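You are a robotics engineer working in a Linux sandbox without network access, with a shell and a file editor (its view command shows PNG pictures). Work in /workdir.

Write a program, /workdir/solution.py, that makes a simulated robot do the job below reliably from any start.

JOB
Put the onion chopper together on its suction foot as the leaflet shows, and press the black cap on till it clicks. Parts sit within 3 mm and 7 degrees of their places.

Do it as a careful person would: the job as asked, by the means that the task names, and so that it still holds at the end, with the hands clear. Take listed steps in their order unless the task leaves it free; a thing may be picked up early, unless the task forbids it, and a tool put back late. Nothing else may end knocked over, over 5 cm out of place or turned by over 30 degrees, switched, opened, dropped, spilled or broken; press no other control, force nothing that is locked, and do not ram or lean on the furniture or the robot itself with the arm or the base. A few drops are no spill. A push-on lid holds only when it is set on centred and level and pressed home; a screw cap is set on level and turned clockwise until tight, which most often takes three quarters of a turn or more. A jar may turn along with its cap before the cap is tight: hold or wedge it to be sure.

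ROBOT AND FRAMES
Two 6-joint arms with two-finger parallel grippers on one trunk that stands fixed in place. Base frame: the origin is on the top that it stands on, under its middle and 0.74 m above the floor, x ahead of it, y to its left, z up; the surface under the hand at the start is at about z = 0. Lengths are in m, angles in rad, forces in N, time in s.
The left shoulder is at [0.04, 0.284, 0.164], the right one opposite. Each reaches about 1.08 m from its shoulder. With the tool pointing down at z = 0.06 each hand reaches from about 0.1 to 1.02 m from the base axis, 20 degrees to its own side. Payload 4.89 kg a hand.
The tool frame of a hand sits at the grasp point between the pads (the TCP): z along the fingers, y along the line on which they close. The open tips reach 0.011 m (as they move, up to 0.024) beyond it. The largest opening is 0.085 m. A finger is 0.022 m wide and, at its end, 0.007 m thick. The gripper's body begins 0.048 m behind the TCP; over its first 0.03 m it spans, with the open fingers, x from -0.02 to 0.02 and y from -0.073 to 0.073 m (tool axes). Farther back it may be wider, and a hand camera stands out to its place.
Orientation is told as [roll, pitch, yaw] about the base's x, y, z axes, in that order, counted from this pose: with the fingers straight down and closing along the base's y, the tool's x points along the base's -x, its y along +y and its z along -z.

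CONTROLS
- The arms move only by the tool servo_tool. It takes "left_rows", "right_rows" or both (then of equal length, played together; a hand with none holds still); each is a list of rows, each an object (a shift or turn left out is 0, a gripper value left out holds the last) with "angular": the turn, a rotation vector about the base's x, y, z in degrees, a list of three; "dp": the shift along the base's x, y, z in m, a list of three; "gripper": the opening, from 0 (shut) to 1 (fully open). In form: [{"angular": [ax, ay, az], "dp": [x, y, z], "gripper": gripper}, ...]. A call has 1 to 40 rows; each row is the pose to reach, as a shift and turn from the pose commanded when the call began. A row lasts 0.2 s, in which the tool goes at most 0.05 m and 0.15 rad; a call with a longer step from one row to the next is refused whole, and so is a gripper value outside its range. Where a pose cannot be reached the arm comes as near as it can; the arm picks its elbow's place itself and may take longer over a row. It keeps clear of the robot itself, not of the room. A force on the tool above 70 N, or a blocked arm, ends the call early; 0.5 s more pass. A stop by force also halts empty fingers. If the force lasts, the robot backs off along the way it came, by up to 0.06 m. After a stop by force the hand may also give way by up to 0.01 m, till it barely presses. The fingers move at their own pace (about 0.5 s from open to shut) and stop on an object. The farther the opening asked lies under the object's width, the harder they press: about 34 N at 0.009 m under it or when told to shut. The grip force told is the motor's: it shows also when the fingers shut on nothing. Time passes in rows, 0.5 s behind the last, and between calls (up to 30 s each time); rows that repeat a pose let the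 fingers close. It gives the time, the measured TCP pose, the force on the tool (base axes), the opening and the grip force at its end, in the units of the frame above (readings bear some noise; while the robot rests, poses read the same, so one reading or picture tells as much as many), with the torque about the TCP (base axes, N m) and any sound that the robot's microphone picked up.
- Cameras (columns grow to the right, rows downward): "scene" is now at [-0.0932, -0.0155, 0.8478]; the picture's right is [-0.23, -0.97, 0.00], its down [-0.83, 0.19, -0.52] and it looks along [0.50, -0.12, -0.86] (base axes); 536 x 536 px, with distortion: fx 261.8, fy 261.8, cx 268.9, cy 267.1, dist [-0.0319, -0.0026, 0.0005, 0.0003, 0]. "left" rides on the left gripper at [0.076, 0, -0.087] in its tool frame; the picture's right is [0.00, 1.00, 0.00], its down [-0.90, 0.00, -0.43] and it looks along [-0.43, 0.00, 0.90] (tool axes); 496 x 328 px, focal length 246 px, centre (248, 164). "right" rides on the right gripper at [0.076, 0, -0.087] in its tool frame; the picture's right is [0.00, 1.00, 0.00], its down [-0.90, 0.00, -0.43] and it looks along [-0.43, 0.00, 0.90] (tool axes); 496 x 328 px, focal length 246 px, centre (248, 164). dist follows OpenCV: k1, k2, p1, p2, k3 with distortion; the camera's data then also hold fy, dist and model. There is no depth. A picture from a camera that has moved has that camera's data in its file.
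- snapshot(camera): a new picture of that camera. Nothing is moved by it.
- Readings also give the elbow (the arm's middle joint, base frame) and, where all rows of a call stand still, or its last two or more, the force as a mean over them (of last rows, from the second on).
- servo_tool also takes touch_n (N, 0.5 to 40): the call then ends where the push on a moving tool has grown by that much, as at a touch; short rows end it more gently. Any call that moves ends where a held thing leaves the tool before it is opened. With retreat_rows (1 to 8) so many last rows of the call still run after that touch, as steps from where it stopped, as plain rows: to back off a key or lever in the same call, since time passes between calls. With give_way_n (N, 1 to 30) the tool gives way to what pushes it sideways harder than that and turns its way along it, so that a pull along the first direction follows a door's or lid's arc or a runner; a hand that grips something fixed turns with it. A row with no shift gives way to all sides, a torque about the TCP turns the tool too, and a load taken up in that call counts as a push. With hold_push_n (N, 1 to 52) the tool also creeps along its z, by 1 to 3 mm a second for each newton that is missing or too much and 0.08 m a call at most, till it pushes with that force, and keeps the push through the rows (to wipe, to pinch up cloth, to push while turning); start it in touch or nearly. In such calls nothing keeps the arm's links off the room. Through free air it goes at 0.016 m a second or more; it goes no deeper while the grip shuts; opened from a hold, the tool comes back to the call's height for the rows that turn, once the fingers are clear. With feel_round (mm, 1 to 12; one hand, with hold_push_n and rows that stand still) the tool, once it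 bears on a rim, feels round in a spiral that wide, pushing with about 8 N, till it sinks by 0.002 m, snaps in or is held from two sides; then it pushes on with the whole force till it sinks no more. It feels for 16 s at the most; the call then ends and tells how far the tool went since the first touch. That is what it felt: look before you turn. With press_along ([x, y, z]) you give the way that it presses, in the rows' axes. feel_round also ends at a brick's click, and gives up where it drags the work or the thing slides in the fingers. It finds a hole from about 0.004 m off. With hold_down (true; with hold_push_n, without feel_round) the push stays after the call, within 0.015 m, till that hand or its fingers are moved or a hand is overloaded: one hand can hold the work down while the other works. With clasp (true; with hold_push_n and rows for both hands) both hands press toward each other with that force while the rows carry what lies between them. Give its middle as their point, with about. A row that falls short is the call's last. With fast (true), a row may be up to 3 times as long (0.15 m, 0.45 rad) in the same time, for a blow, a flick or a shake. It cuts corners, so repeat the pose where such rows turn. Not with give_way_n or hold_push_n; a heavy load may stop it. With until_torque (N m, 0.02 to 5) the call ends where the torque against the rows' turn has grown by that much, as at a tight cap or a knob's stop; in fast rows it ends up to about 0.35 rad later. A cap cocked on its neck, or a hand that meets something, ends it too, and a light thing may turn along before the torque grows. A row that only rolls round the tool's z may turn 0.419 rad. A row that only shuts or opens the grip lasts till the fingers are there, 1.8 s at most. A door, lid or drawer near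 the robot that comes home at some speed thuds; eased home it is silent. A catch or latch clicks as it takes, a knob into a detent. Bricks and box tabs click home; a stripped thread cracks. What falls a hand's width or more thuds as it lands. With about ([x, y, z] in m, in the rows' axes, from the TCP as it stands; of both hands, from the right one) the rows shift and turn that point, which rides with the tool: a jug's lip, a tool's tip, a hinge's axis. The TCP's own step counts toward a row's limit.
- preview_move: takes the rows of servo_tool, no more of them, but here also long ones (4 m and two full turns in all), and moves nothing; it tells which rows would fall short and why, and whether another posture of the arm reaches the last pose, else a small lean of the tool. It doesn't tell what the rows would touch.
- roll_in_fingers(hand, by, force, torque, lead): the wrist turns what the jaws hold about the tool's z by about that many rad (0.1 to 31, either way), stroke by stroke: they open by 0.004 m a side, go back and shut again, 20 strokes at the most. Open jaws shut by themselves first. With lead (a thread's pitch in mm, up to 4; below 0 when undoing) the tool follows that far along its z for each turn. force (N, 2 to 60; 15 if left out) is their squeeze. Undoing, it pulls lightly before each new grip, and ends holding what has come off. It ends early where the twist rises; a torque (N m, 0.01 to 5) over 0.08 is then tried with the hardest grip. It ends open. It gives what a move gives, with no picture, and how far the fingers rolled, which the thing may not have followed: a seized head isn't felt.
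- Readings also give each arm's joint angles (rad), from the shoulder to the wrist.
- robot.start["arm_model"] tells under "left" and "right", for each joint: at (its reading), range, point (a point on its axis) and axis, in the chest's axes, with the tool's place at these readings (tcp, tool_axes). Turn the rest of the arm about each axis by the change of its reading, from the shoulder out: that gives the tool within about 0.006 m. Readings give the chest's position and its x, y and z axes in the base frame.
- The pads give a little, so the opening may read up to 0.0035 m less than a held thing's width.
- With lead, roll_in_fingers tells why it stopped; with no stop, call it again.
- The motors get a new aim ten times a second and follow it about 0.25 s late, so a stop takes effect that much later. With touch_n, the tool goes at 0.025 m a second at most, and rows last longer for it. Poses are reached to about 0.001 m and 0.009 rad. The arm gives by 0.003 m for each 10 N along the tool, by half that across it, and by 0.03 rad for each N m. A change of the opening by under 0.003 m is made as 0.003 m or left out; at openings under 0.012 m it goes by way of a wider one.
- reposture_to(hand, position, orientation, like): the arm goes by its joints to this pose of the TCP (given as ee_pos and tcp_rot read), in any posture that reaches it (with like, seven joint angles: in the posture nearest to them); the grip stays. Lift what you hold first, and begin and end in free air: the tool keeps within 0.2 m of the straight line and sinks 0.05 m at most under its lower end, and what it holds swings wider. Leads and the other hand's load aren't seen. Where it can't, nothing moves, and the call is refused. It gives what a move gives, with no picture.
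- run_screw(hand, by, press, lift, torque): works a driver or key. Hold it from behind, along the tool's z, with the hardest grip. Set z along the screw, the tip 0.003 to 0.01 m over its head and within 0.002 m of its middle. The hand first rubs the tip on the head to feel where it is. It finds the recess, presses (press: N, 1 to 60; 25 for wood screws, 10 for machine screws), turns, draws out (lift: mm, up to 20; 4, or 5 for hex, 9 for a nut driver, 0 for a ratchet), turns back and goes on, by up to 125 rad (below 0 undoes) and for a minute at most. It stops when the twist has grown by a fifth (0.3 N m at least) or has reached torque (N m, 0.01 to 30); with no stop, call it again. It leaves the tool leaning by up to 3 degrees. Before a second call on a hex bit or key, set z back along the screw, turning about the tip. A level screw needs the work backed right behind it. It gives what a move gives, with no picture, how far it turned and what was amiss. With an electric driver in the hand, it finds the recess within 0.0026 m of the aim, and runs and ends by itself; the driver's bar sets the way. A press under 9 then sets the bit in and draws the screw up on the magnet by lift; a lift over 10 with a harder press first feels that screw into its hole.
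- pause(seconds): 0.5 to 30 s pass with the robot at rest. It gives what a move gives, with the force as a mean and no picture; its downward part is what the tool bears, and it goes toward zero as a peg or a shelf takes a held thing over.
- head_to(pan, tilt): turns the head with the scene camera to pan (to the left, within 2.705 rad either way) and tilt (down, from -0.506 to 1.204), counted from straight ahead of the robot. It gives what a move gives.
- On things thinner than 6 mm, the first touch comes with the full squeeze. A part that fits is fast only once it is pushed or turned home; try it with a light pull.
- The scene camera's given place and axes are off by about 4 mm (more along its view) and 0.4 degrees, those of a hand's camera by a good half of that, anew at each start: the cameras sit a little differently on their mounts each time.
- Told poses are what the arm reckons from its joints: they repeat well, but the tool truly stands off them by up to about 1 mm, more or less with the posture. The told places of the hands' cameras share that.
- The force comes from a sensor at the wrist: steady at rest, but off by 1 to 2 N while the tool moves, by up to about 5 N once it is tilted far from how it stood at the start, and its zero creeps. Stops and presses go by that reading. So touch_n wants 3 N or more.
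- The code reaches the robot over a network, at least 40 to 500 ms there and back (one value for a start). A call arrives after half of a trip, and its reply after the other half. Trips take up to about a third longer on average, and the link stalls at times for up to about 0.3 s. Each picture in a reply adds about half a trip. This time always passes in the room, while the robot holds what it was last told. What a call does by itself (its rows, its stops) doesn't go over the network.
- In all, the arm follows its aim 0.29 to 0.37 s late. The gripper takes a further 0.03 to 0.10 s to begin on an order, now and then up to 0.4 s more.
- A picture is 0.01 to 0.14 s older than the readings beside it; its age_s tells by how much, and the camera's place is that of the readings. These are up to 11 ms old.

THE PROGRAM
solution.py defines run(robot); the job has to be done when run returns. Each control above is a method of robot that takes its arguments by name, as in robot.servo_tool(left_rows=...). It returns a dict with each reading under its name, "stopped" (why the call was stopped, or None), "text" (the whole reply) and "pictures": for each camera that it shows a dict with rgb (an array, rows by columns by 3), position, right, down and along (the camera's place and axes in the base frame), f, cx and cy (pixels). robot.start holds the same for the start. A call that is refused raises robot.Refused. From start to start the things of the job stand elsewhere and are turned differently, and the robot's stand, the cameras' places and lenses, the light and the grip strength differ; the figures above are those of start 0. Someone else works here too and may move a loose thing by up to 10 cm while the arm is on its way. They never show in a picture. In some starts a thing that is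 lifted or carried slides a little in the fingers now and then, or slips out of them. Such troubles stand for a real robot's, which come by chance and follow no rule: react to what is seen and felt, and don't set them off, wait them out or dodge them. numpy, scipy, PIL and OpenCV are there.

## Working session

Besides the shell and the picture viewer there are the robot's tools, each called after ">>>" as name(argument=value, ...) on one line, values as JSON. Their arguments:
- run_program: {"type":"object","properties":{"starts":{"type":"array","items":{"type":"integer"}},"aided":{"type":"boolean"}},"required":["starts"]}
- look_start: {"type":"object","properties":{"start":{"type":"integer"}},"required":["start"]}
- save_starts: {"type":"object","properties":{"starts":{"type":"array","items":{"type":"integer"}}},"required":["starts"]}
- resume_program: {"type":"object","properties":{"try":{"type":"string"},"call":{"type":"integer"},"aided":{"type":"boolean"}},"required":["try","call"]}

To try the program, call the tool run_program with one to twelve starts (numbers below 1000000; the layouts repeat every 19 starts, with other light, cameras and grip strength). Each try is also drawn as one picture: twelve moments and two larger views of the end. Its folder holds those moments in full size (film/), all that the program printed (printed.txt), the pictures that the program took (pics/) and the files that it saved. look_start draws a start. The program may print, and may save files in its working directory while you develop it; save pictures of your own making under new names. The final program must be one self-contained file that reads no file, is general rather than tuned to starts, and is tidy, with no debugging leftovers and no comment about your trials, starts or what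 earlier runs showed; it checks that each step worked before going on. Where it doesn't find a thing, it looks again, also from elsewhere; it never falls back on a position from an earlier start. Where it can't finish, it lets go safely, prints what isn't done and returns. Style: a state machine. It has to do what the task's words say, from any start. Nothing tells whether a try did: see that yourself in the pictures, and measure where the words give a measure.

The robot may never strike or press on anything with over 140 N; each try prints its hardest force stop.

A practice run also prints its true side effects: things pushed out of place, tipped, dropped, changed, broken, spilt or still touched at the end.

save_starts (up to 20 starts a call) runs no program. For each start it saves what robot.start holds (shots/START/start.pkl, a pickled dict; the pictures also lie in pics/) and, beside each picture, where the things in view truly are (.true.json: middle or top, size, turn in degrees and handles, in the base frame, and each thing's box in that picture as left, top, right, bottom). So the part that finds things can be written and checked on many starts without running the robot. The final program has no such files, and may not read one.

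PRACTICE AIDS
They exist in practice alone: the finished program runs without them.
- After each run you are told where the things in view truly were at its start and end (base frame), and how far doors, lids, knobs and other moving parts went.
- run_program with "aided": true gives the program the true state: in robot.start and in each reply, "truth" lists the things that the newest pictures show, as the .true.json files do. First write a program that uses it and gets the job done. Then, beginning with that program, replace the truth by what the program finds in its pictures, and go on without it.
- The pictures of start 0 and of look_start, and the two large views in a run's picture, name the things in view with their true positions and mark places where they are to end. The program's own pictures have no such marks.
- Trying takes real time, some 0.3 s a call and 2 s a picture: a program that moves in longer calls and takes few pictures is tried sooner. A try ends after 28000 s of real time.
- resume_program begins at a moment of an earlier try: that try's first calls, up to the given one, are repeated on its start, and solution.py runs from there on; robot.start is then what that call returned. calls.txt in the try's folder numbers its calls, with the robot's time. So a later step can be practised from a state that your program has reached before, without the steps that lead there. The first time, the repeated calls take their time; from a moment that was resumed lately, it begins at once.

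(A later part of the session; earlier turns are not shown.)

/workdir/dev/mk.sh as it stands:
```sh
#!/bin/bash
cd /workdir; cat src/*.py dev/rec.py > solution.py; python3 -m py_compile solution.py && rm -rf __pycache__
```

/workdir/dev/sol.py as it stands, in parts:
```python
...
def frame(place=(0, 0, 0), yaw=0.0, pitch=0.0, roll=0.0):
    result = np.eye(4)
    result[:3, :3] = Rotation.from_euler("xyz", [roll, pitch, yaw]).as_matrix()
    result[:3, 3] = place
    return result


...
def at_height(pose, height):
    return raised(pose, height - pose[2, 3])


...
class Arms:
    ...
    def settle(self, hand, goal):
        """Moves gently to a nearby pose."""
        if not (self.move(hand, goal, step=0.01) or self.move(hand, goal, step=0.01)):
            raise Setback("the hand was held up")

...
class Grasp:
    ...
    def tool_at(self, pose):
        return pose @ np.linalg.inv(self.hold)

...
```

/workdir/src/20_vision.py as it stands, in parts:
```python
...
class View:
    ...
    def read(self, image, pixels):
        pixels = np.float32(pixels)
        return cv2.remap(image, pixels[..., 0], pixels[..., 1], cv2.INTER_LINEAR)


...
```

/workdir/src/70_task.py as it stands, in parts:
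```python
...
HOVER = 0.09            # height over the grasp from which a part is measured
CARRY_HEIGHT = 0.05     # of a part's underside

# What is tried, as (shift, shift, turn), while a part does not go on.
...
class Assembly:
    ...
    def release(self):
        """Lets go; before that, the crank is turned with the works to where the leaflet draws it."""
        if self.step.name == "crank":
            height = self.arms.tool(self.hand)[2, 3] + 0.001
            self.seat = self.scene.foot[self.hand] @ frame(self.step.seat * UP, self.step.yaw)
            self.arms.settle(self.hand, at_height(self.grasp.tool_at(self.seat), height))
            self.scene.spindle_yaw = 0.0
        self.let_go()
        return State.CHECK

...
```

View /workdir/start0/pics/000_scene.png

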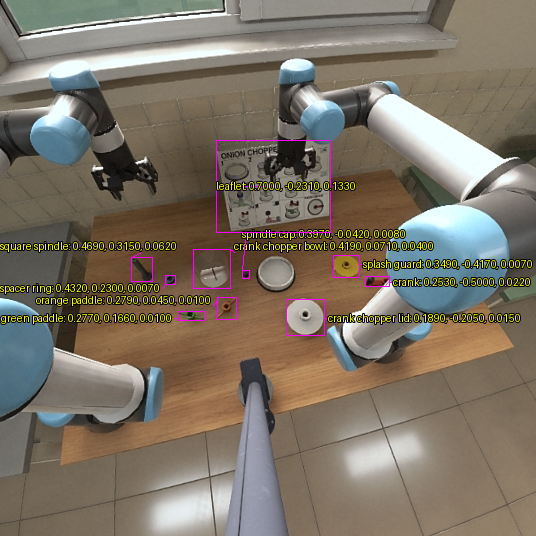

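```bash
cd /workdir; python3 - <<'E'
p='src/70_task.py'; s=open(p).read()
old="""            self.arms.settle(self.hand, at_height(self.grasp.tool_at(self.seat), height))
"""
new="""            for turn in (CRANK_PLAY, -CRANK_PLAY, 0):
                self.arms.settle(self.hand, at_height(self.grasp.tool_at(self.seat @ frame(yaw=turn)), height))
"""
assert old in s; s=s.replace(old,new)
old="CARRY_HEIGHT = 0.05     # of a part's underside\n"
s=s.replace(old,old+"CRANK_PLAY = 0.045      # the spindle follows the crank only beyond this turn\n")
open(p,'w').write(s)
E
cat src/*.py | awk 'length>120'; dev/mk.sh; cat src/20_vision.py src/40_fit.py
```

```text
# ---------------------------------------------------------------------------------------------
# The robot's own outline
# ---------------------------------------------------------------------------------------------

ARM_BASE = {"left": np.array([0.06, 0.42]), "right": np.array([0.06, -0.42])}
FULL_OPENING = 0.085


def fingertip_reach(opening):
    """How far the tips stand beyond the TCP; the fingers swing on 57 mm links."""
    return np.sqrt(0.0572 ** 2 - (0.0376 - (FULL_OPENING - opening) / 2) ** 2) - 0.032


def finger_pieces(opening):
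    """The fingers and the palm as convex pieces in the tool's frame."""
    y, z = opening / 2, fingertip_reach(opening)
    outlines = [(0.011, [(y, z), (y + 0.008, z), (y + 0.02, z - 0.036), (y, z - 0.038)]),
                (0.014, [(y + 0.002, z - 0.036), (y + 0.02, z - 0.03), (y + 0.033, z - 0.05),
                         (0.07, -0.09), (0.03, -0.09)]),
                (0.02, [(y + 0.002, z - 0.04), (y + 0.014, z - 0.046), (0.02, -0.08),
                        (0.006, -0.075)]),
                (0.02, [(0, -0.05), (0.03, -0.05), (0.03, -0.08), (0, -0.08)])]
    return [np.array([(x, side * a, b) for a, b in outline for x in (-half, half)])
            for half, outline in outlines for side in (-1, 1)]


def robot_pieces(reading, arms=HANDS):
    """The mast, both arms' bases, and the shoulder and upper arm of these arms, in the base frame."""
    pieces = [lathe((50, 0), (50, 25), (35, 115)), slab(24, (-70, 60), (78, 60), (78, 118), (-70, 118)),
              slab(30, (-110, 60), (-25, 60), (-60, 500), (-140, 500))]
    ball = lathe((30, -60), (62, -30), (62, 30), (30, 60), sides=12)
    pieces += [lathe(*profile, sides=24) + np.r_[base, 0] for base in ARM_BASE.values()
               for profile in ([(76, 0), (76, 18), (62, 30)], [(62, 30), (62, 230)])]
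    for hand in arms:
        base = np.r_[ARM_BASE[hand], 0]
        heading = -SIDE[hand] * reading[hand + "_joint angles"][0]
        inward = SIDE[hand] * np.array([np.sin(heading), -np.cos(heading), 0])
        shoulder, elbow = base + 0.164 * UP, np.array(reading[hand + "_elbow"])
        pieces += [np.vstack([ball + shoulder, ball + shoulder + 0.15 * inward]),
                   np.vstack([ball + shoulder + 0.137 * inward, ball + elbow + 0.13 * inward])]
    return pieces


# ---------------------------------------------------------------------------------------------
# Pictures
# ---------------------------------------------------------------------------------------------

TABLE = slab(760, (-130, 0), (780, 0))


def ramp(value, low, high):
    return np.clip((value - low) / (high - low), 0, 1)


def colour_share(colour, red, blue, light):
    """How surely pixels have this colour, from their log tint and brightness against the wood."""
    pale = blue - red
    if colour == "green":
        return ramp(-red, 0.12, 0.32) * ramp(-blue - 0.3 * red, -0.08, 0.08) * ramp(blue - 2.5 * red, -0.1, 0.2)
    if colour == "orange":
        return ramp(-pale, 0.13, 0.33) * ramp(red, 0.0, 0.1) * ramp(-blue, -0.03, 0.08)
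    if colour == "yellow":
        return ramp(-blue, 0.15, 0.45) * ramp(-red, -0.08, 0.0) * ramp(-blue + 1.5 * red, -0.1, 0.1)
    if colour == "blue":
        return ramp(pale, 0.6, 0.85) * ramp(blue, 0.2, 0.35)
    if colour == "red":
        return ramp(red, 0.1, 0.35) * ramp(blue, -0.12, 0.0)
    if colour == "white":
        return ramp(pale, 0.22, 0.42) * ramp(light, -0.35, -0.05) * ramp(-pale, -0.9, -0.7)
    if colour == "black":
        return ramp(pale, 0.1, 0.26) * ramp(-light, 0.05, 0.35) * ramp(blue, 0.0, 0.1) * ramp(-pale, -0.95, -0.75)
    if colour == "paper":
        return ramp(np.hypot(red, blue), 0.1, 0.22)
    return ramp(pale, -0.1, 0.4)


class View:
    """A picture of a hand's camera, with the tool's pose and the pixels that nothing hides."""

    def __init__(self, picture, hand, reading, mount):
        self.hand, self.mount = hand, mount
        self.tool = told_tool(reading, hand)
        self.told = np.eye(4)
        self.told[:3] = np.c_[picture["right"], picture["down"], picture["along"], picture["position"]]
        self.focal = picture["f"]
        self.centre = np.array([picture["cx"], picture["cy"]]) - 0.5
        self.rgb = cv2.GaussianBlur(picture["rgb"].astype(np.float32), (0, 0), 0.6)
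        self.size = self.rgb.shape[:2]
        fingers = [apply(self.tool, piece) for piece in finger_pieces(reading[hand + "_grip_width"])]
        self.clear = ~self.cover(fingers + robot_pieces(reading), 3)
        log = np.log(self.rgb + 6)
        tint = np.dstack([log[..., 0] - log[..., 1], log[..., 2] - log[..., 1], log.mean(2)])
        wood = self.clear & (abs(tint[..., 0] - 0.3) < 0.17) & (abs(tint[..., 1] + 0.38) < 0.2)
        self.tint = tint - np.median(tint[wood if wood.sum() > 500 else self.clear], axis=0)
        self.shares = {}

    @cached_property
    def table(self):
        """The pixels within the outline of the wooden top."""
        wood = self.clear & self.cover([TABLE]) & (np.hypot(self.tint[..., 0], self.tint[..., 1]) < 0.09)
        _, labels, boxes, _ = cv2.connectedComponentsWithStats(np.uint8(~grown(~wood, 2)))
        large = np.isin(labels, 1 + np.nonzero(boxes[1:, 4] > 0.2 * boxes[1:, 4].max(initial=0))[0])
        mask = np.zeros(self.size, np.uint8)
        if large.any():
            cv2.fillConvexPoly(mask, cv2.convexHull(np.int32(np.argwhere(large)[:, ::-1])), 1)
        return grown(mask, 4)

    @property
    def camera(self):
        return self.told @ self.mount

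    def share(self, colour):
        if colour not in self.shares:
            self.shares[colour] = colour_share(colour, *self.tint.transpose(2, 0, 1))
        return self.shares[colour]

    def project(self, points, camera=None):
        camera = self.camera if camera is None else camera
        local = (points - camera[:3, 3]) @ camera[:3, :3]
        return self.centre + self.focal * local[..., :2] / np.maximum(local[..., 2:], 0.01)

    def point_at(self, pixel, height):
        """Where the pixel's ray comes down to this height."""
        camera = self.camera
        ray = camera[:3, :3] @ np.r_[(pixel - self.centre) / self.focal, 1]
        return camera[:3, 3] + ray * (height - camera[2, 3]) / min(ray[2], -0.05)

    def cover(self, pieces, margin=0, corner=(0, 0), size=None):
        """The pixels that these convex pieces cover, within a window of the picture."""
        mask = np.zeros(size or self.size, np.uint8)
        camera = self.camera
        for piece in pieces:
            piece = in_front(piece, camera)
            if len(piece):
                pixels = np.clip(self.project(piece, camera) - corner, -20000, 20000)
                cv2.fillConvexPoly(mask, cv2.convexHull(np.int32(pixels * 16)), 1, shift=4)
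        return grown(mask, margin)

    def read(self, image, pixels):
        pixels = np.float32(pixels)
        return cv2.remap(image, pixels[..., 0], pixels[..., 1], cv2.INTER_LINEAR)


def in_front(piece, camera):
    """The part of a convex piece that lies in front of the camera."""
    depth = (piece - camera[:3, 3]) @ camera[:3, 2] - 0.015
    if depth.min() >= 0:
        return piece
    front, back = depth > 0, depth <= 0
    share = depth[front, None] / (depth[front, None] - depth[back])
    cut = piece[front, None] + share[..., None] * (piece[back] - piece[front, None])
    return np.vstack([piece[front], cut.reshape(-1, 3)])


def grown(mask, margin):
    if margin:
        disc = cv2.getStructuringElement(cv2.MORPH_ELLIPSE, (2 * margin + 1,) * 2)
        mask = cv2.dilate(np.uint8(mask), disc)
    return mask > 0


def placed(shape, pose, dark=True):
    return [apply(pose, piece) for piece in shape.pieces + (shape.dark if dark else [])]


# ---------------------------------------------------------------------------------------------
# Measuring a thing: fit its outline to the edges in the pictures
# ---------------------------------------------------------------------------------------------

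# Shares of an outline that lie on edges in the picture.
LEAST_AGREEMENT = 0.35      # to confirm a pose
SURE_AGREEMENT = 0.45       # to believe a pose that was not expected
CLEARLY_BETTER = 0.06


def outline(view, shape, pose, others):
    """Points of the shape's outline and rims that the view shows, their image normals, and kinds."""
    pieces = shape.pieces + shape.dark
    loops = []
    for number, piece in enumerate(pieces):
        pixels = view.project(apply(pose, piece))
        loops.append((piece[cv2.convexHull(np.float32(pixels), returnPoints=False)[:, 0]], number))
    if apply(np.linalg.inv(pose), view.camera[:3, 3])[2] > shape.height:
        loops += [(rim, -1) for rim in shape.rims]
    blocked = np.float32(~view.clear | view.cover(others, 2))
    blocked[[0, -1]] = blocked[:, [0, -1]] = 1
    result = []
    for loop, number in loops:
        loop = np.vstack([loop, loop[:1]])
        run = np.r_[0, np.linalg.norm(np.diff(view.project(apply(pose, loop)), axis=0), axis=1).cumsum()]
        at = np.linspace(0, run[-1], int(np.clip(run[-1] / 2, 12, 400)), endpoint=False)
        points = np.transpose([np.interp(at, run, loop[:, axis]) for axis in range(3)])
        pixels = view.project(apply(pose, points))
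        along = np.roll(pixels, -1, 0) - np.roll(pixels, 1, 0)
        normals = np.c_[along[:, 1], -along[:, 0]] / np.linalg.norm(along, axis=1, keepdims=True).clip(1e-6)
        normals *= np.sign(np.sum(normals * (pixels - pixels.mean(0))))
        hidden = blocked
        if number >= 0:
            rest = [apply(pose, piece) for other, piece in enumerate(pieces) if other != number]
            hidden = np.maximum(blocked, view.cover(rest))
        shown = view.read(hidden, (pixels + 1.5 * normals)[None])[0] < 0.3
        shown &= view.read(blocked, pixels[None])[0] < 0.3
        shown &= (pixels > 3).all(1) & (pixels < np.array(view.size[::-1]) - 4).all(1)
        kind = 0 if number < 0 else 1 if number < len(shape.pieces) else 2
        result.append((points[shown], normals[shown], np.full(shown.sum(), kind)))
    return [np.concatenate(column) for column in zip(*result)]


@dataclass
class Edges:
    points: np.ndarray      # on the shape
    normals: np.ndarray     # in the picture
    outer: np.ndarray       # whether a point is on the outline, not on a rim
    pixels: np.ndarray      # where its edge was found
    weights: np.ndarray

    def misses(self, view, pose, bloom, camera=None):
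        """How far the drawn shape is off the edges; bloom is by how much the lens widens things."""
        drawn = view.project(apply(pose, self.points), camera)
        return np.sum((drawn - self.pixels) * self.normals, axis=1) + bloom * self.outer


def edges(view, shape, pose, others, reach):
    """The edge found within so many pixels of each point of the shape's outline."""
    points, normals, kinds = outline(view, shape, pose, others)
    if not len(points):
        return Edges(points, normals, kinds, normals, kinds)
    pixels = view.project(apply(pose, points))
    offsets = np.arange(-reach - 1, reach + 1.01, 0.5)
    lines = pixels[:, None] + offsets[:, None] * normals[:, None]
    aside = normals[:, None, ::-1] * [1, -1]

    def slope(image):
        profile = np.mean([view.read(image, lines + k * aside) for k in (-1, 0, 1)], axis=0)
        return profile[:, 2:] - profile[:, :-2]

    strength = np.linalg.norm(slope(view.rgb), axis=2)
    offsets = offsets[1:-1]
    if reach > 2:
        fall = np.where(kinds[:, None] == 2, -slope(view.share("black")), -slope(view.share(shape.colour)))
        strength = np.where(kinds[:, None] > 0, np.sqrt(strength * 80 * fall.clip(0.002)), strength)
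    peak = 1 + np.argmax((strength * np.exp(-0.5 * (offsets / (1.5 * reach)) ** 2))[:, 1:-1], axis=1)
    before, top, after = [strength[np.arange(len(peak)), peak + k] for k in (-1, 0, 1)]
    fine = 0.5 * (after - before) / np.maximum(2 * top - before - after, 1e-6)
    found = pixels + (offsets[peak] + 0.5 * fine.clip(-1, 1))[:, None] * normals
    return Edges(points, normals, kinds > 0, found, ramp(top, 1, 5) * (abs(fine) < 1.5))


def solve(residuals, weights, spread, start, scale):
    """Robust least squares; spread is how far each unknown is expected to lie from zero."""
    free = np.nonzero(spread)[0]
    unknowns = start.copy()
    for _ in range(4):
        errors = residuals(unknowns)
        slopes = np.transpose([(residuals(unknowns + 1e-5 * np.eye(len(start))[k]) - errors) / 1e-5
                               for k in free])
        weighted = slopes.T * 0.3 * weights / (1 + (errors / scale) ** 2) ** 2
        stiffness = 1 / spread[free] ** 2
        unknowns[free] -= np.linalg.solve(weighted @ slopes + np.diag(stiffness),
                                          weighted @ errors + stiffness * unknowns[free])
    return unknowns


def fit(views, shape, guess, spread, others=(), reaches=(7, 4, 2, 1.5)):
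    """Refines a pose by shifts and turns in its own axes; also gives the share of edges that agree."""
    def pose_for(unknowns):
        return guess @ moved(np.eye(4), unknowns[:6])

    def residuals(unknowns):
        return np.concatenate([each.misses(view, pose_for(unknowns), unknowns[6]) for view, each in zip(views, found)])

    unknowns = np.zeros(7)
    for reach in reaches:
        found = [edges(view, shape, pose_for(unknowns), others, reach) for view in views]
        if sum(len(each.weights) for each in found) < 12:
            return 0.0, guess
        weights = np.concatenate([each.weights for each in found])
        unknowns = solve(residuals, weights, np.r_[spread, 0.3], unknowns, 0.3 + 0.4 * reach)
    return np.mean(weights * (abs(residuals(unknowns)) < 0.8)), pose_for(unknowns)


def best_fit(views, shape, guesses, spread, others=()):
    """The best of the fits from these guesses; the first guess stands unless another is clearly better."""
    results = [fit(views, shape, guess, spread, others, (4, 2, 1.5)) for guess in guesses]
    results += [fit(views, shape, guess, spread, others, (14, 7, 4, 2, 1.5))
                for guess in (guesses[0], max(results, key=first)[1])]
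    best = max(results, key=first)
    if results[0][0] > best[0] - CLEARLY_BETTER:
        return results[0]
    return fit(views, shape, best[1], spread, others, (2, 1.5))


def measure_standing(views, shape, guess, others):
    """How well a thing that stands on the table is seen, and its pose."""
    guesses = [moved(guess, (x * MM, y * MM, 0)) for x, y in ((0, 0), (4, 0), (-4, 0), (0, 4), (0, -4))]
    return best_fit(views, shape, guesses, [0.01, 0.01, 0, 0, 0, 0.2 * bool(shape.period)], others)


def measure_hold(view, name, hold):
    """How well a held part is seen, and its pose in the tool's frame, where it may have slid."""
    shape = SHAPES[name]
    turns = (0, -0.15, 0.15, -0.3, 0.3) if shape.period > 2 else (0,)
    slides = [frame((0, 0, down)) @ hold @ frame(yaw=turn) for down in (0, 0.004, 0.008, 0.012) for turn in turns]
    slides += [frame((side * along, 0, 0.002), pitch=side * tip) @ hold for side in (-1, 1)
               for along, tip in ((0.004, 0), (0.008, 0), (0, 0.07), (0, 0.15), (0, 0.25))]
    spread = [0.0015, 0.001, 0.002, 0, 0.03, 0.05 * (len(turns) > 1)]
    agreement, pose = best_fit([view], shape, [view.tool @ slide for slide in slides], spread)
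    pose = np.linalg.inv(view.tool) @ pose
    return agreement, moved(pose, (0, hold[1, 3] - pose[1, 3], 0))


def locate(name, views, others):
    """The edge agreement and the pose of a part that may lie anyhow, and on top of other things."""
    shape = SHAPES[name]
    rests = all_rests(name) + all_round(tipped(shape, 45), 12) + all_round(tipped(shape, 70), 12)
    searches = [Search(view, shape, others) for view in views]
    poses = [search.put_at(pose, search.view.project(apply(pose, shape.middle)), lift)
             for search in searches for pose in search.candidates(rests)[:3] for lift in np.arange(0, 0.15, 0.008)]
    if not poses:
        return 0.0, None
    middle = apply(max(poses, key=lambda pose: match(searches, pose)), shape.middle)
    guesses = [moved(rest, middle - apply(rest, shape.middle)) for rest in rests]
    guesses = nlargest(6, guesses, key=lambda pose: match(searches, pose))
    guesses += [tumble(searches, guess) for guess in guesses]
    spread = [0.01] * 3 + [0.3, 0.3, 0.3 * bool(shape.period)]
    fits = [fit(views, shape, guess, spread, others, (14, 7, 4, 2, 1.5)) for guess in guesses]
    agreement, pose = max(fits, key=lambda each: each[0] + 0.02 * each[1][2, 2])
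    corners, standing = apply(pose, shape.corners), frame((*pose[:2, 3], 0), yaw_of(pose))
    if abs(corners - apply(standing, shape.corners)).max() < 0.003:
        return agreement, standing
    score, standing = find(name, views, others)
    if score > shape.least_match:
        upright = measure_standing(views, shape, standing, others)
        if upright[0] > agreement - CLEARLY_BETTER:
            return upright
    return agreement, raised(pose, max(0.0, -corners[:, 2].min()))


def calibrate(views, shape, guess, others):
    """Finds how one camera sits on its mount, and where a round fixed thing stands in its views."""
    def residuals(unknowns):
        mount, pose = moved(np.eye(4), unknowns[:6]), moved(guess, [*unknowns[6:8], 0])
        return np.concatenate([each.misses(view, pose, unknowns[8], view.told @ mount)
                               for view, each in zip(views, found)])

    unknowns = np.zeros(9)
    for reach in (7, 4, 2, 1.5):
        for view in views:
            view.mount = moved(np.eye(4), unknowns[:6])
        found = [edges(view, shape, moved(guess, [*unknowns[6:8], 0]), others, reach) for view in views]
        weights = np.concatenate([each.weights for each in found])
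        unknowns = solve(residuals, weights, np.array([0.002] * 3 + [0.003] * 3 + [0.02, 0.02, 0.1]),
                         unknowns, 0.3 + 0.4 * reach)
    agreement = np.mean(weights * (abs(residuals(unknowns)) < 0.8))
    return agreement, moved(np.eye(4), unknowns[:6]), moved(guess, [*unknowns[6:8], 0])
```

>>> run_program(starts=[124,125,126,127,128,129,130,131], aided=true)

```text
start 124: the program ran to its end; ended at 574 s after 277 calls; force stops 0; side effects: none; picture: runs/028_start124/film.png
truly, at the start (base frame, m): crank chopper bowl middle [0.457, 0.308, 0.04], turned 79.0 degrees; square spindle middle [0.016, 0.132, 0.062], turned -108.0 degrees; green paddle middle [0.343, 0.091, 0.01], turned 122.0 degrees; orange paddle middle [0.222, 0.169, 0.01], turned 130.0 degrees; splash guard middle [0.38, -0.253, 0.007], turned 0.0 degrees; crank chopper lid middle [0.189, -0.251, 0.015], turned 77.0 degrees; crank middle [0.276, -0.388, 0.022], turned -29.0 degrees; spindle cap middle [0.12, 0.016, 0.008], turned 146.0 degrees; leaflet middle [0.587, -0.049, 0.133], turned -90.0 degrees
truly, at the end (base frame, m): crank chopper bowl middle [0.27, -0.05, 0.056], turned 35.0 degrees; crank chopper lid middle [0.271, -0.051, 0.103], turned 96.0 degrees; crank middle [0.271, -0.082, 0.14], turned -89.0 degrees; spindle cap middle [0.271, -0.051, 0.143], turned -103.0 degrees
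The chopper is together and the cap has clicked.

start 125: the program ran to its end; ended at 671 s after 285 calls; force stops 0; side effects: none; picture: runs/028_start125/film.png
truly, at the start (base frame, m): crank chopper bowl middle [0.439, 0.133, 0.04], turned 98.0 degrees; square spindle middle [0.36, -0.176, 0.062], turned 177.0 degrees; green paddle middle [0.293, 0.148, 0.01], turned -137.0 degrees; spacer ring middle [0.372, 0.296, 0.007], turned -48.0 degrees; orange paddle middle [0.456, 0.347, 0.01], turned 98.0 degrees; splash guard middle [0.464, -0.254, 0.007], turned 84.0 degrees; crank chopper lid middle [0.134, -0.227, 0.015], turned -167.0 degrees; crank middle [0.338, -0.303, 0.022], turned 118.0 degrees; spindle cap middle [0.197, -0.392, 0.008], turned -136.0 degrees; leaflet middle [0.685, 0.051, 0.133], turned -87.0 degrees
truly, at the end (base frame, m): crank chopper bowl middle [0.37, -0.05, 0.056], turned 75.0 degrees; crank chopper lid middle [0.371, -0.05, 0.103], turned -146.0 degrees; crank middle [0.372, -0.081, 0.14], turned -89.0 degrees; spindle cap middle [0.371, -0.05, 0.143], turned -23.0 degrees
The chopper is together and the cap has clicked.

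start 126: the program ran to its end; ended at 783 s after 371 calls; force stops 0; side effects: none; picture: runs/028_start126/film.png
truly, at the start (base frame, m): crank chopper bowl middle [0.38, 0.125, 0.04], turned -102.0 degrees; square spindle middle [0.317, 0.343, 0.062], turned -171.0 degrees; green paddle middle [0.114, 0.271, 0.01], turned 30.0 degrees; spacer ring middle [0.274, 0.053, 0.007], turned 165.0 degrees; orange paddle middle [0.004, 0.108, 0.01], turned 134.0 degrees; splash guard middle [0.315, -0.443, 0.007], turned 90.0 degrees; crank chopper lid middle [0.368, -0.235, 0.015], turned 153.0 degrees; crank middle [0.193, -0.272, 0.022], turned 66.0 degrees; leaflet middle [0.608, -0.167, 0.133], turned -92.0 degrees
truly, at the end (base frame, m): crank chopper bowl middle [0.27, -0.101, 0.056], turned -125.0 degrees; crank chopper lid middle [0.271, -0.101, 0.103], turned -163.0 degrees; crank middle [0.272, -0.132, 0.14], turned -88.0 degrees; spindle cap middle [0.27, -0.101, 0.143], turned -58.0 degrees
APPROACH (cap): there is no way to grip it
The chopper is together and the cap has clicked.

start 127: the program ran to its end; ended at 638 s after 294 calls; force stops 0; side effects: none; picture: runs/028_start127/film.png
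truly, at the start (base frame, m): crank chopper bowl middle [0.408, 0.143, 0.04], turned 180.0 degrees; square spindle middle [0.283, -0.066, 0.062], turned -147.0 degrees; green paddle middle [0.521, 0.262, 0.01], turned 61.0 degrees; spacer ring middle [0.229, 0.133, 0.007], turned 158.0 degrees; orange paddle middle [0.239, 0.202, 0.01], turned 21.0 degrees; splash guard middle [0.221, -0.224, 0.007], turned -57.0 degrees; crank chopper lid middle [0.433, -0.261, 0.015], turned -157.0 degrees; crank middle [0.286, 0.057, 0.022], turned 179.0 degrees; spindle cap middle [0.212, -0.102, 0.008], turned 157.0 degrees; leaflet middle [0.653, -0.092, 0.133], turned -83.0 degrees
truly, at the end (base frame, m): crank chopper bowl middle [0.371, -0.05, 0.056], turned 157.0 degrees; square spindle middle [0.371, -0.05, 0.082], turned 179.0 degrees; crank chopper lid middle [0.371, -0.05, 0.103], turned -134.0 degrees; crank middle [0.371, -0.08, 0.14], turned -91.0 degrees; spindle cap middle [0.371, -0.05, 0.143], turned 157.0 degrees
The chopper is together and the cap has clicked.

start 128: the program ran to its end; ended at 811 s after 361 calls; force stops 0; side effects: none; picture: runs/028_start128/film.png
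truly, at the start (base frame, m): crank chopper bowl middle [0.19, 0.143, 0.04], turned 124.0 degrees; square spindle middle [0.392, 0.253, 0.062], turned -9.0 degrees; green paddle middle [0.377, 0.147, 0.01], turned -52.0 degrees; spacer ring middle [0.311, 0.303, 0.007], turned -48.0 degrees; orange paddle middle [0.45, 0.381, 0.01], turned 37.0 degrees; splash guard middle [0.334, -0.508, 0.007], turned -38.0 degrees; crank chopper lid middle [0.382, -0.274, 0.015], turned 167.0 degrees; crank middle [0.24, -0.092, 0.022], turned -17.0 degrees; spindle cap middle [0.329, -0.156, 0.008], turned 140.0 degrees; leaflet middle [0.636, -0.117, 0.133], turned -78.0 degrees
truly, at the end (base frame, m): crank chopper bowl middle [0.37, -0.049, 0.056], turned 123.0 degrees; square spindle middle [0.371, -0.049, 0.082], turned 1.0 degrees; green paddle middle [0.371, -0.049, 0.036], turned 91.0 degrees; spacer ring middle [0.371, -0.049, 0.053], turned -89.0 degrees; orange paddle middle [0.371, -0.049, 0.07], turned 1.0 degrees; crank chopper lid middle [0.371, -0.049, 0.103], turned -152.0 degrees; crank middle [0.371, -0.08, 0.14], turned -89.0 degrees; spindle cap middle [0.371, -0.049, 0.143], turned 145.0 degrees
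GRIP (green): the fingers did not shut to its width
CARRY (orange): it slipped out of the fingers
The chopper is together and the cap has clicked.

start 129: the program ran to its end; ended at 608 s after 269 calls; force stops 0; side effects: none; picture: runs/028_start129/film.png
truly, at the start (base frame, m): crank chopper bowl middle [0.48, 0.068, 0.04], turned 82.0 degrees; square spindle middle [0.238, 0.262, 0.062], turned -73.0 degrees; green paddle middle [0.247, 0.142, 0.01], turned 22.0 degrees; spacer ring middle [0.449, 0.175, 0.007], turned 161.0 degrees; orange paddle middle [0.478, 0.353, 0.01], turned -32.0 degrees; splash guard middle [0.128, -0.249, 0.007], turned -9.0 degrees; crank chopper lid middle [0.483, -0.234, 0.015], turned -174.0 degrees; crank middle [0.26, -0.135, 0.022], turned 45.0 degrees; spindle cap middle [0.502, -0.126, 0.008], turned -63.0 degrees; leaflet middle [0.687, -0.163, 0.133], turned -89.0 degrees
truly, at the end (base frame, m): crank chopper bowl middle [0.371, -0.05, 0.056], turned 59.0 degrees; square spindle middle [0.371, -0.05, 0.082], turned 180.0 degrees; splash guard middle [0.37, -0.05, 0.087], turned 13.0 degrees; crank chopper lid middle [0.371, -0.049, 0.103], turned -130.0 degrees; crank middle [0.371, -0.08, 0.14], turned -90.0 degrees; spindle cap middle [0.371, -0.05, 0.143], turned -60.0 degrees
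The chopper is together and the cap has clicked.

start 130: the program ran to its end; ended at 508 s after 262 calls; force stops 0; side effects: none; picture: runs/028_start130/film.png
truly, at the start (base frame, m): crank chopper bowl middle [0.417, 0.161, 0.04], turned -118.0 degrees; square spindle middle [0.169, 0.135, 0.062], turned 12.0 degrees; green paddle middle [0.378, 0.316, 0.01], turned -161.0 degrees; spacer ring middle [0.246, 0.205, 0.007], turned 124.0 degrees; orange paddle middle [0.562, 0.384, 0.01], turned -136.0 degrees; splash guard middle [0.408, -0.483, 0.007], turned -30.0 degrees; crank chopper lid middle [0.447, -0.129, 0.015], turned 0.0 degrees; crank middle [0.404, -0.319, 0.022], turned 84.0 degrees; spindle cap middle [0.305, -0.175, 0.008], turned -177.0 degrees; leaflet middle [0.701, 0.067, 0.133], turned -89.0 degrees
truly, at the end (base frame, m): crank chopper bowl middle [0.371, -0.001, 0.056], turned -141.0 degrees; square spindle middle [0.371, 0.0, 0.082], turned 89.0 degrees; green paddle middle [0.37, 0.0, 0.036], turned 89.0 degrees; spacer ring middle [0.37, -0.001, 0.053], turned 99.0 degrees; orange paddle middle [0.37, -0.001, 0.07], turned 178.0 degrees; crank chopper lid middle [0.371, -0.001, 0.103], turned 19.0 degrees; crank middle [0.371, -0.031, 0.14], turned -91.0 degrees; spindle cap middle [0.371, -0.001, 0.143], turned -157.0 degrees
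The chopper is together and the cap has clicked.

start 131: the program ran to its end; ended at 657 s after 292 calls; force stops 0; side effects: none; picture: runs/028_start131/film.png
truly, at the start (base frame, m): crank chopper bowl middle [0.416, -0.008, 0.04], turned 97.0 degrees; square spindle middle [0.188, 0.007, 0.062], turned 96.0 degrees; green paddle middle [0.355, 0.187, 0.01], turned -107.0 degrees; spacer ring middle [0.125, 0.012, 0.007], turned -84.0 degrees; orange paddle middle [0.106, 0.14, 0.01], turned 138.0 degrees; splash guard middle [0.201, -0.492, 0.007], turned -72.0 degrees; crank chopper lid middle [0.356, -0.424, 0.015], turned -9.0 degrees; crank middle [0.154, -0.216, 0.022], turned -31.0 degrees; spindle cap middle [0.445, -0.268, 0.008], turned -10.0 degrees; leaflet middle [0.651, -0.122, 0.133], turned -89.0 degrees
truly, at the end (base frame, m): crank chopper bowl middle [0.321, -0.2, 0.056], turned 75.0 degrees; square spindle middle [0.321, -0.2, 0.082], turned -1.0 degrees; crank chopper lid middle [0.321, -0.2, 0.103], turned 39.0 degrees; crank middle [0.321, -0.231, 0.14], turned -91.0 degrees; spindle cap middle [0.321, -0.2, 0.143], turned -6.0 degrees
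The chopper is together and the cap has clicked.
```

```bash
cd /workdir; mkdir -p bak/v5d; cp src/*.py bak/v5d/; cd dev; python3 ev.py '028_start126' -m | head -60; python3 ev.py '028_start128' -m | head -70; cat show.py; cat rec.py
```

```text
== 028_start128
   110 GRIP RAISED Setback('the fingers did not shut to its width')
   204 STOPPED stopped in row 11 (left hand): the held thing left the tool; the commanded pose is now the
   204 CARRY RAISED Setback('it slipped out of the fingers')
   254 hold orange 0.68 [0.1 0.0 0.6 0.0 -0.2 -5.6]
   337 APPROACH -> AIM cap right [0.327 -0.155 0.028] lean 0.15 twist 0.41 52 True cpu 1.3
SURVEY find: leaflet 0.57(128)/0.57, lid 0.87(128)/0.89, foot 0.90(128)/0.90, guard 0.82(128)/0.83, green 0.79(128)/0.80, orange 0.70(128)/0.73, spacer 0.63(128)/0.63, crank 0.74(128)/0.76, spindle 0.67(128)/0.67, cap 0.61(128)/0.63, bowl 0.32(128)/0.32
cal: cal 0.90(128)/0.93
AIM find: bowl 0.32(128)/0.32, spindle 0.67(128)/0.67, green 0.71(128)/0.71, spacer 0.59(128)/0.59, orange 0.65(128)/0.72, guard 0.75(128)/0.75, lid 0.80(128)/0.80, crank 0.60(128)/0.60, cap 0.47(128)/0.47
AIM bestfit: bowl 0.74(128)/0.74, spindle 0.97(128)/0.97, green 0.93(128)/0.94, spacer 0.94(128)/0.94, orange 0.88(128)/0.91, guard 1.00(128)/1.00, lid 1.00(128)/1.00, crank 0.92(128)/0.92, cap 1.00(128)/1.00
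THREAD hold: bowl 0.67(128)/0.67, spindle 1.00(128)/1.00, green 0.86(128)/0.86, spacer 0.97(128)/0.97, orange 0.68(128)/0.68, guard 0.82(128)/0.82, lid 0.93(128)/0.93, crank 0.86(128)/0.86, cap 0.98(128)/0.98
-short: -short -0.24(128)/-0.01
CHECK fit: bowl 0.77(128)/0.77, spindle 0.98(128)/0.98, green 0.92(128)/0.92, spacer 0.82(128)/0.82, orange 0.95(128)/0.95, guard 0.97(128)/0.97, lid 0.89(128)/0.89, crank 0.78(128)/0.78, cap 0.86(128)/0.86
-dist: bowl -0.99(128)/-0.99, spindle -1.86(128)/-1.86, green -1.51(128)/-1.51, spacer -1.17(128)/-1.17, orange -2.31(128)/-2.31, guard -1.58(128)/-1.58, lid -1.62(128)/-1.62, crank -1.70(128)/-1.70, cap -0.91(128)/-0.91
CHECK bestfit: shaft 0.55(128)/0.71
import sys; sys.path.insert(0,'/workdir/dev')
from common import *
import glob
d=glob.glob('/workdir/runs/'+sys.argv[1])[0]; ims=[]; L=load(d)
for a in sys.argv[2:]:
    im=snap_at(L,int(a))['pic']['rgb'].copy()
    k=1.1 if len(sys.argv)>6 else 1.5
    im=cv2.resize(im,None,fx=k,fy=k,interpolation=cv2.INTER_CUBIC); cv2.putText(im,a,(5,22),0,0.8,(255,255,0),2); ims.append(im)
grid(ims,3 if len(ims)>4 else 2)


# ---- development recorder ----
import time as _time, pickle as _pickle
class _Rec:
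    def __init__(s, robot):
        s._r = robot; s.start = robot.start; s.Refused = robot.Refused; s.log = [('start', {}, robot.start)]; s.n = 0
    def note(s, tag, **k): s.log.append(('note', dict(k, tag=tag), {}))
    def __getattr__(s, n):
        f = getattr(s._r, n)
        def g(**k):
            o = f(**k); s.log.append((n, k, o)); s.n += 1
            if n == 'preview_move' and 'fall short' in o['text']: log('  unreachable', o['text'][:150].replace('\n', ' '))
            if o.get('heard'): log('  heard', o['heard'])
            if o.get('stopped') and 'as much as was asked' not in o['stopped']: log('  STOPPED', o['stopped'][:90])
            if o.get('truth'):
                _truth.update({_SHORT.get(t['name'], t['name']): t for t in o['truth']})
            return o
        return g
_SHORT={'crank chopper bowl':'bowl','square spindle':'spindle','green paddle':'green','spacer ring':'spacer','orange paddle':'orange','splash guard':'guard','crank chopper lid':'lid','spindle cap':'cap'}
_lines = []; _rec = None; _truth = {}; _depth = [0]; _job = None
def log(*a, **k):
    def f(x):
        if isinstance(x, (float, np.floating)): return f'{x:.2f}'
        if isinstance(x, np.ndarray): return '[' + ' '.join(f'{v:.1f}' if abs(x).max() > 1 else f'{v:.3f}' for v in x.ravel()) + ']'
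        return str(x)
    _lines.append(f'{_rec.n:3d} ' + ' '.join(map(f, a))); _rec.note(_lines[-1], **k)
def _delta(a, b):
    d = np.linalg.inv(a) @ b
    return np.r_[d[:3, 3] * 1000, np.degrees(cv2.Rodrigues(d[:3, :3])[0].ravel())].round(1) + 1e-9
def _fmt(v): return '[' + ' '.join(f'{x:.1f}' for x in v) + ']'
def _wrap(name, say):
    f = globals()[name]
    def g(*a, **k):
        _depth[0] += 1; t = _time.process_time()
        try: o = f(*a, **k)
        finally: _depth[0] -= 1
        if not _depth[0]: say(o, *a, **k)
        return o
    globals()[name] = g
def _nm(shape): return next((n for n, s in SHAPES.items() if s is shape), 'shaft')
_wrap('find', lambda o, name, views, *a, **k: log('  find', name, len(views), o[0], None if o[1] is None else o[1][:3, 3] * 1000, None if o[1] is None else np.degrees(lean_of(o[1]))))
_wrap('fit', lambda o, views, shape, guess, *a, **k: log('  fit', _nm(shape), o[0], _fmt(_delta(guess, o[1])), pose=o[1]))
_wrap('best_fit', lambda o, views, shape, guesses, *a, **k: log('  bestfit', _nm(shape), o[0], _fmt(_delta(guesses[0], o[1])), np.degrees(yaw_of(o[1])), _truth.get('spindle', {}).get('yaw'), pose=o[1]))
_wrap('measure_hold', lambda o, view, name, hold: log('  hold', name, o[0], _fmt(_delta(hold, o[1])), hold=hold))
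_wrap('calibrate', lambda o, *a: log('  cal', o[0], o[2][:2, 3] * 1000, mount=o[1], foot=o[2], hand=a[0][0].hand))
def _say_locate(o, name, views, others):
    t = _truth.get(name, {}); h = np.ptp(SHAPES[name].corners, axis=0) / 2 + SHAPES[name].corners.min(0)
    log('  locate', name, len(views), o[0], *(() if o[1] is None else (apply(o[1], h) * 1000, np.degrees(lean_of(o[1])))), 'true', np.array(t.get('centre', [0])) * 1000, t.get('tilt'), others=others, truth=t, count=len(views), pose=o[1])
_wrap('locate', _say_locate)
def _state(name):
    f = getattr(Assembly, name)
    def g(self):
        t = _time.process_time()
        try: o = f(self)
        except Exception as e:
            log(name.upper(), 'RAISED', repr(e)[:200]); raise
        x = []
        if name == 'approach' and o is State.AIM:
            tool = self.grasp.tool_at(self.scene.poses[self.step.name])
            x = [self.step.name, self.hand, tool[:3, 3], 'lean', lean_of(tool @ FINGERS_DOWN), 'twist', twist_of(self.hand, tool), round(self.grasp.opening * 1000), self.grasp.direct]
        if name == 'thread': x = ['short', ((self.arms.tool(self.hand) @ self.grasp.hold)[2, 3] - self.step.seat) * 1000]
        log(name.upper(), '->', o.name, *x, f'cpu {_time.process_time() - t:.1f}')
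        return o
    setattr(Assembly, name, g)
for _s in State:
    if _s is not State.END: _state(_s.name.lower())
_run = run
def run(robot):
    global _rec
    _rec = _Rec(robot); _lines.clear()
    try: _run(_rec)
    finally:
        _pickle.dump(_rec.log, open('log.pkl', 'wb')); open('log.txt', 'w').write('\n'.join(_lines) + '\n')Traceback (most recent call last):
  File "/workdir/dev/ev.py", line 20, in <module>
    if w[1]=='APPROACH' and len(w)>9 and (float(w[w.index('lean')+1])>0 or 'False' in w): out.append(l)
                                                  ~~~~~~~^^^^^^^^
ValueError: 'lean' is not in list
```

```bash
cd /workdir; grep -n -i "cap\|RAISED" runs/028_start126/log.txt; echo; tail -42 runs/028_start126/log.txt; echo; sed -n '/^ *9[0-9] /,/^ *15[0-9] /p' runs/028_start128/log.txt | head -40
```

```text
10: 26   find cap 6 0.51 [86.7 3.5 -0.0] 0.00
165:305 APPROACH RAISED Setback('there is no way to grip it')
167:329   find cap 6 0.58 [90.0 1.2 13.0] 90.00
169:341   locate cap 4 0.94 [85.8 8.7 8.0] 0.00 true [87.0 9.0 8.0] 0
171:347 APPROACH -> AIM cap left [0.093 0.012 0.029] lean 0.50 twist -1.89 52 True cpu 4.0
172:348   find cap 1 0.43 [88.4 7.1 -0.0] 0.00
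173:348   bestfit cap 1.00 [0.0 -1.0 0.0 0.0 0.0 0.0] -157.50 91.00
177:355   hold cap 0.98 [-0.4 0.0 0.1 0.0 -0.3 0.0]
182:367   fit cap 0.81 [1.3 0.1 -0.5 0.0 0.0 0.0]

258   bestfit lid 1.00 [0.2 0.0 0.0 0.0 0.0 0.0] 0.00 88.00
258 AIM -> GRIP cpu 0.2
262 GRIP -> CARRY cpu 0.0
264 CARRY -> THREAD cpu 0.3
265   hold lid 0.93 [0.6 0.0 -0.7 0.0 0.0 0.0]
267 THREAD -> RELEASE short 0.27 cpu 0.2
270 RELEASE -> CHECK cpu 0.0
276   fit lid 0.87 [0.7 0.2 -0.4 0.0 0.0 0.0]
276   bestfit shaft 0.48 [-0.3 -0.6 0.0 0.0 0.0 0.5] -0.94 89.00
276 CHECK -> APPROACH cpu 0.4
282 APPROACH -> AIM crank left [0.180 -0.301 0.026] lean 0.00 twist -0.77 55 True cpu 2.9
283   find crank 1 0.60 [181.0 -300.9 -0.0] 0.00
283   bestfit crank 0.89 [0.6 -0.1 0.0 0.0 0.0 0.1] 65.80 89.00
283 AIM -> GRIP cpu 0.3
287 GRIP -> CARRY cpu 0.0
290 CARRY -> THREAD cpu 1.0
291   hold crank 0.89 [1.9 0.0 1.1 0.0 -0.3 0.7]
293 THREAD -> RELEASE short 0.01 cpu 0.4
299 RELEASE -> CHECK cpu 0.0
305   fit crank 0.63 [1.4 0.6 1.6 0.0 0.0 0.4]
305   bestfit shaft 0.71 [0.6 -0.8 0.0 0.0 0.0 0.1] 0.10 91.00
305 CHECK -> APPROACH cpu 0.4
305 APPROACH RAISED Setback('there is no way to grip it')
307 RECOVER -> SURVEY cpu 0.0
329   find cap 6 0.58 [90.0 1.2 13.0] 90.00
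329 SURVEY -> INSPECT cpu 4.3
341   locate cap 4 0.94 [85.8 8.7 8.0] 0.00 true [87.0 9.0 8.0] 0
341 INSPECT -> APPROACH cpu 3.0
347 APPROACH -> AIM cap left [0.093 0.012 0.029] lean 0.50 twist -1.89 52 True cpu 4.0
348   find cap 1 0.43 [88.4 7.1 -0.0] 0.00
348   bestfit cap 1.00 [0.0 -1.0 0.0 0.0 0.0 0.0] -157.50 91.00
348 AIM -> GRIP cpu 0.1
352 GRIP -> CARRY cpu 0.0
354 CARRY -> THREAD cpu 0.5
355   hold cap 0.98 [-0.4 0.0 0.1 0.0 -0.3 0.0]
357   heard snap
357 THREAD -> PRESS short 0.63 cpu 0.1
358 PRESS -> RELEASE cpu 0.0
361 RELEASE -> CHECK cpu 0.0
367   fit cap 0.81 [1.3 0.1 -0.5 0.0 0.0 0.0]
367 CHECK -> FINISH cpu 0.4
371 FINISH -> END cpu 1.5

 90 CARRY -> THREAD cpu 0.4
 91   hold spindle 1.00 [0.4 0.0 -0.8 0.0 0.0 0.0]
 93 THREAD -> RELEASE short 0.24 cpu 0.1
 96 RELEASE -> CHECK cpu 0.0
102   fit spindle 0.98 [0.7 -1.0 -1.4 0.0 0.0 -0.6]
102 CHECK -> APPROACH cpu 0.4
104 APPROACH -> AIM green left [0.379 0.147 0.029] lean 0.00 twist -0.54 55 True cpu 0.3
105   find green 1 0.71 [377.4 146.6 -0.0] 0.00
105   bestfit green 0.93 [-0.8 0.2 0.0 0.0 0.0 -0.1] -52.27 0.00
105 AIM -> GRIP cpu 0.2
110 GRIP RAISED Setback('the fingers did not shut to its width')
112 RECOVER -> SURVEY cpu 0.0
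134   find lid 6 0.89 [381.1 -272.9 0.0] 0.00
134   find guard 6 0.83 [333.5 -505.5 0.0] 0.00
134   find green 6 0.80 [370.1 236.0 -0.0] 0.00
134   find orange 6 0.70 [449.5 382.7 -0.0] 0.00
134   find spacer 6 0.63 [309.9 304.7 0.0] 0.00
134   find crank 6 0.76 [211.8 -81.8 0.0] 0.00
134   find cap 6 0.63 [328.7 -154.0 -0.0] 0.00
134 SURVEY -> INSPECT cpu 5.5
150   locate green 4 0.87 [370.9 233.8 10.0] 0.00 true [371.0 234.0 10.0] 0
```

```bash
cd /workdir; cat src/*.py > solution.py; python3 -m py_compile solution.py && rm -rf __pycache__; wc -l solution.py; grep -n -i "truth\|open(\|pickle\|start [0-9]\|debug\|trial\|earlier\|imwrite" solution.py; grep -n "print(" solution.py; awk 'length>120' solution.py; md5sum solution.py; cp solution.py bak/final1.py
```

```text
1538 solution.py
1204:                print(f"{state.name} ({self.step.name if self.todo else 'end'}): {trouble}")
1210:        print(f"Not done: fitting the {names}." if self.todo else "The chopper is together and the cap has clicked.")
4bb69772dbd0a7bea73fded97f9dac6d  solution.py
```

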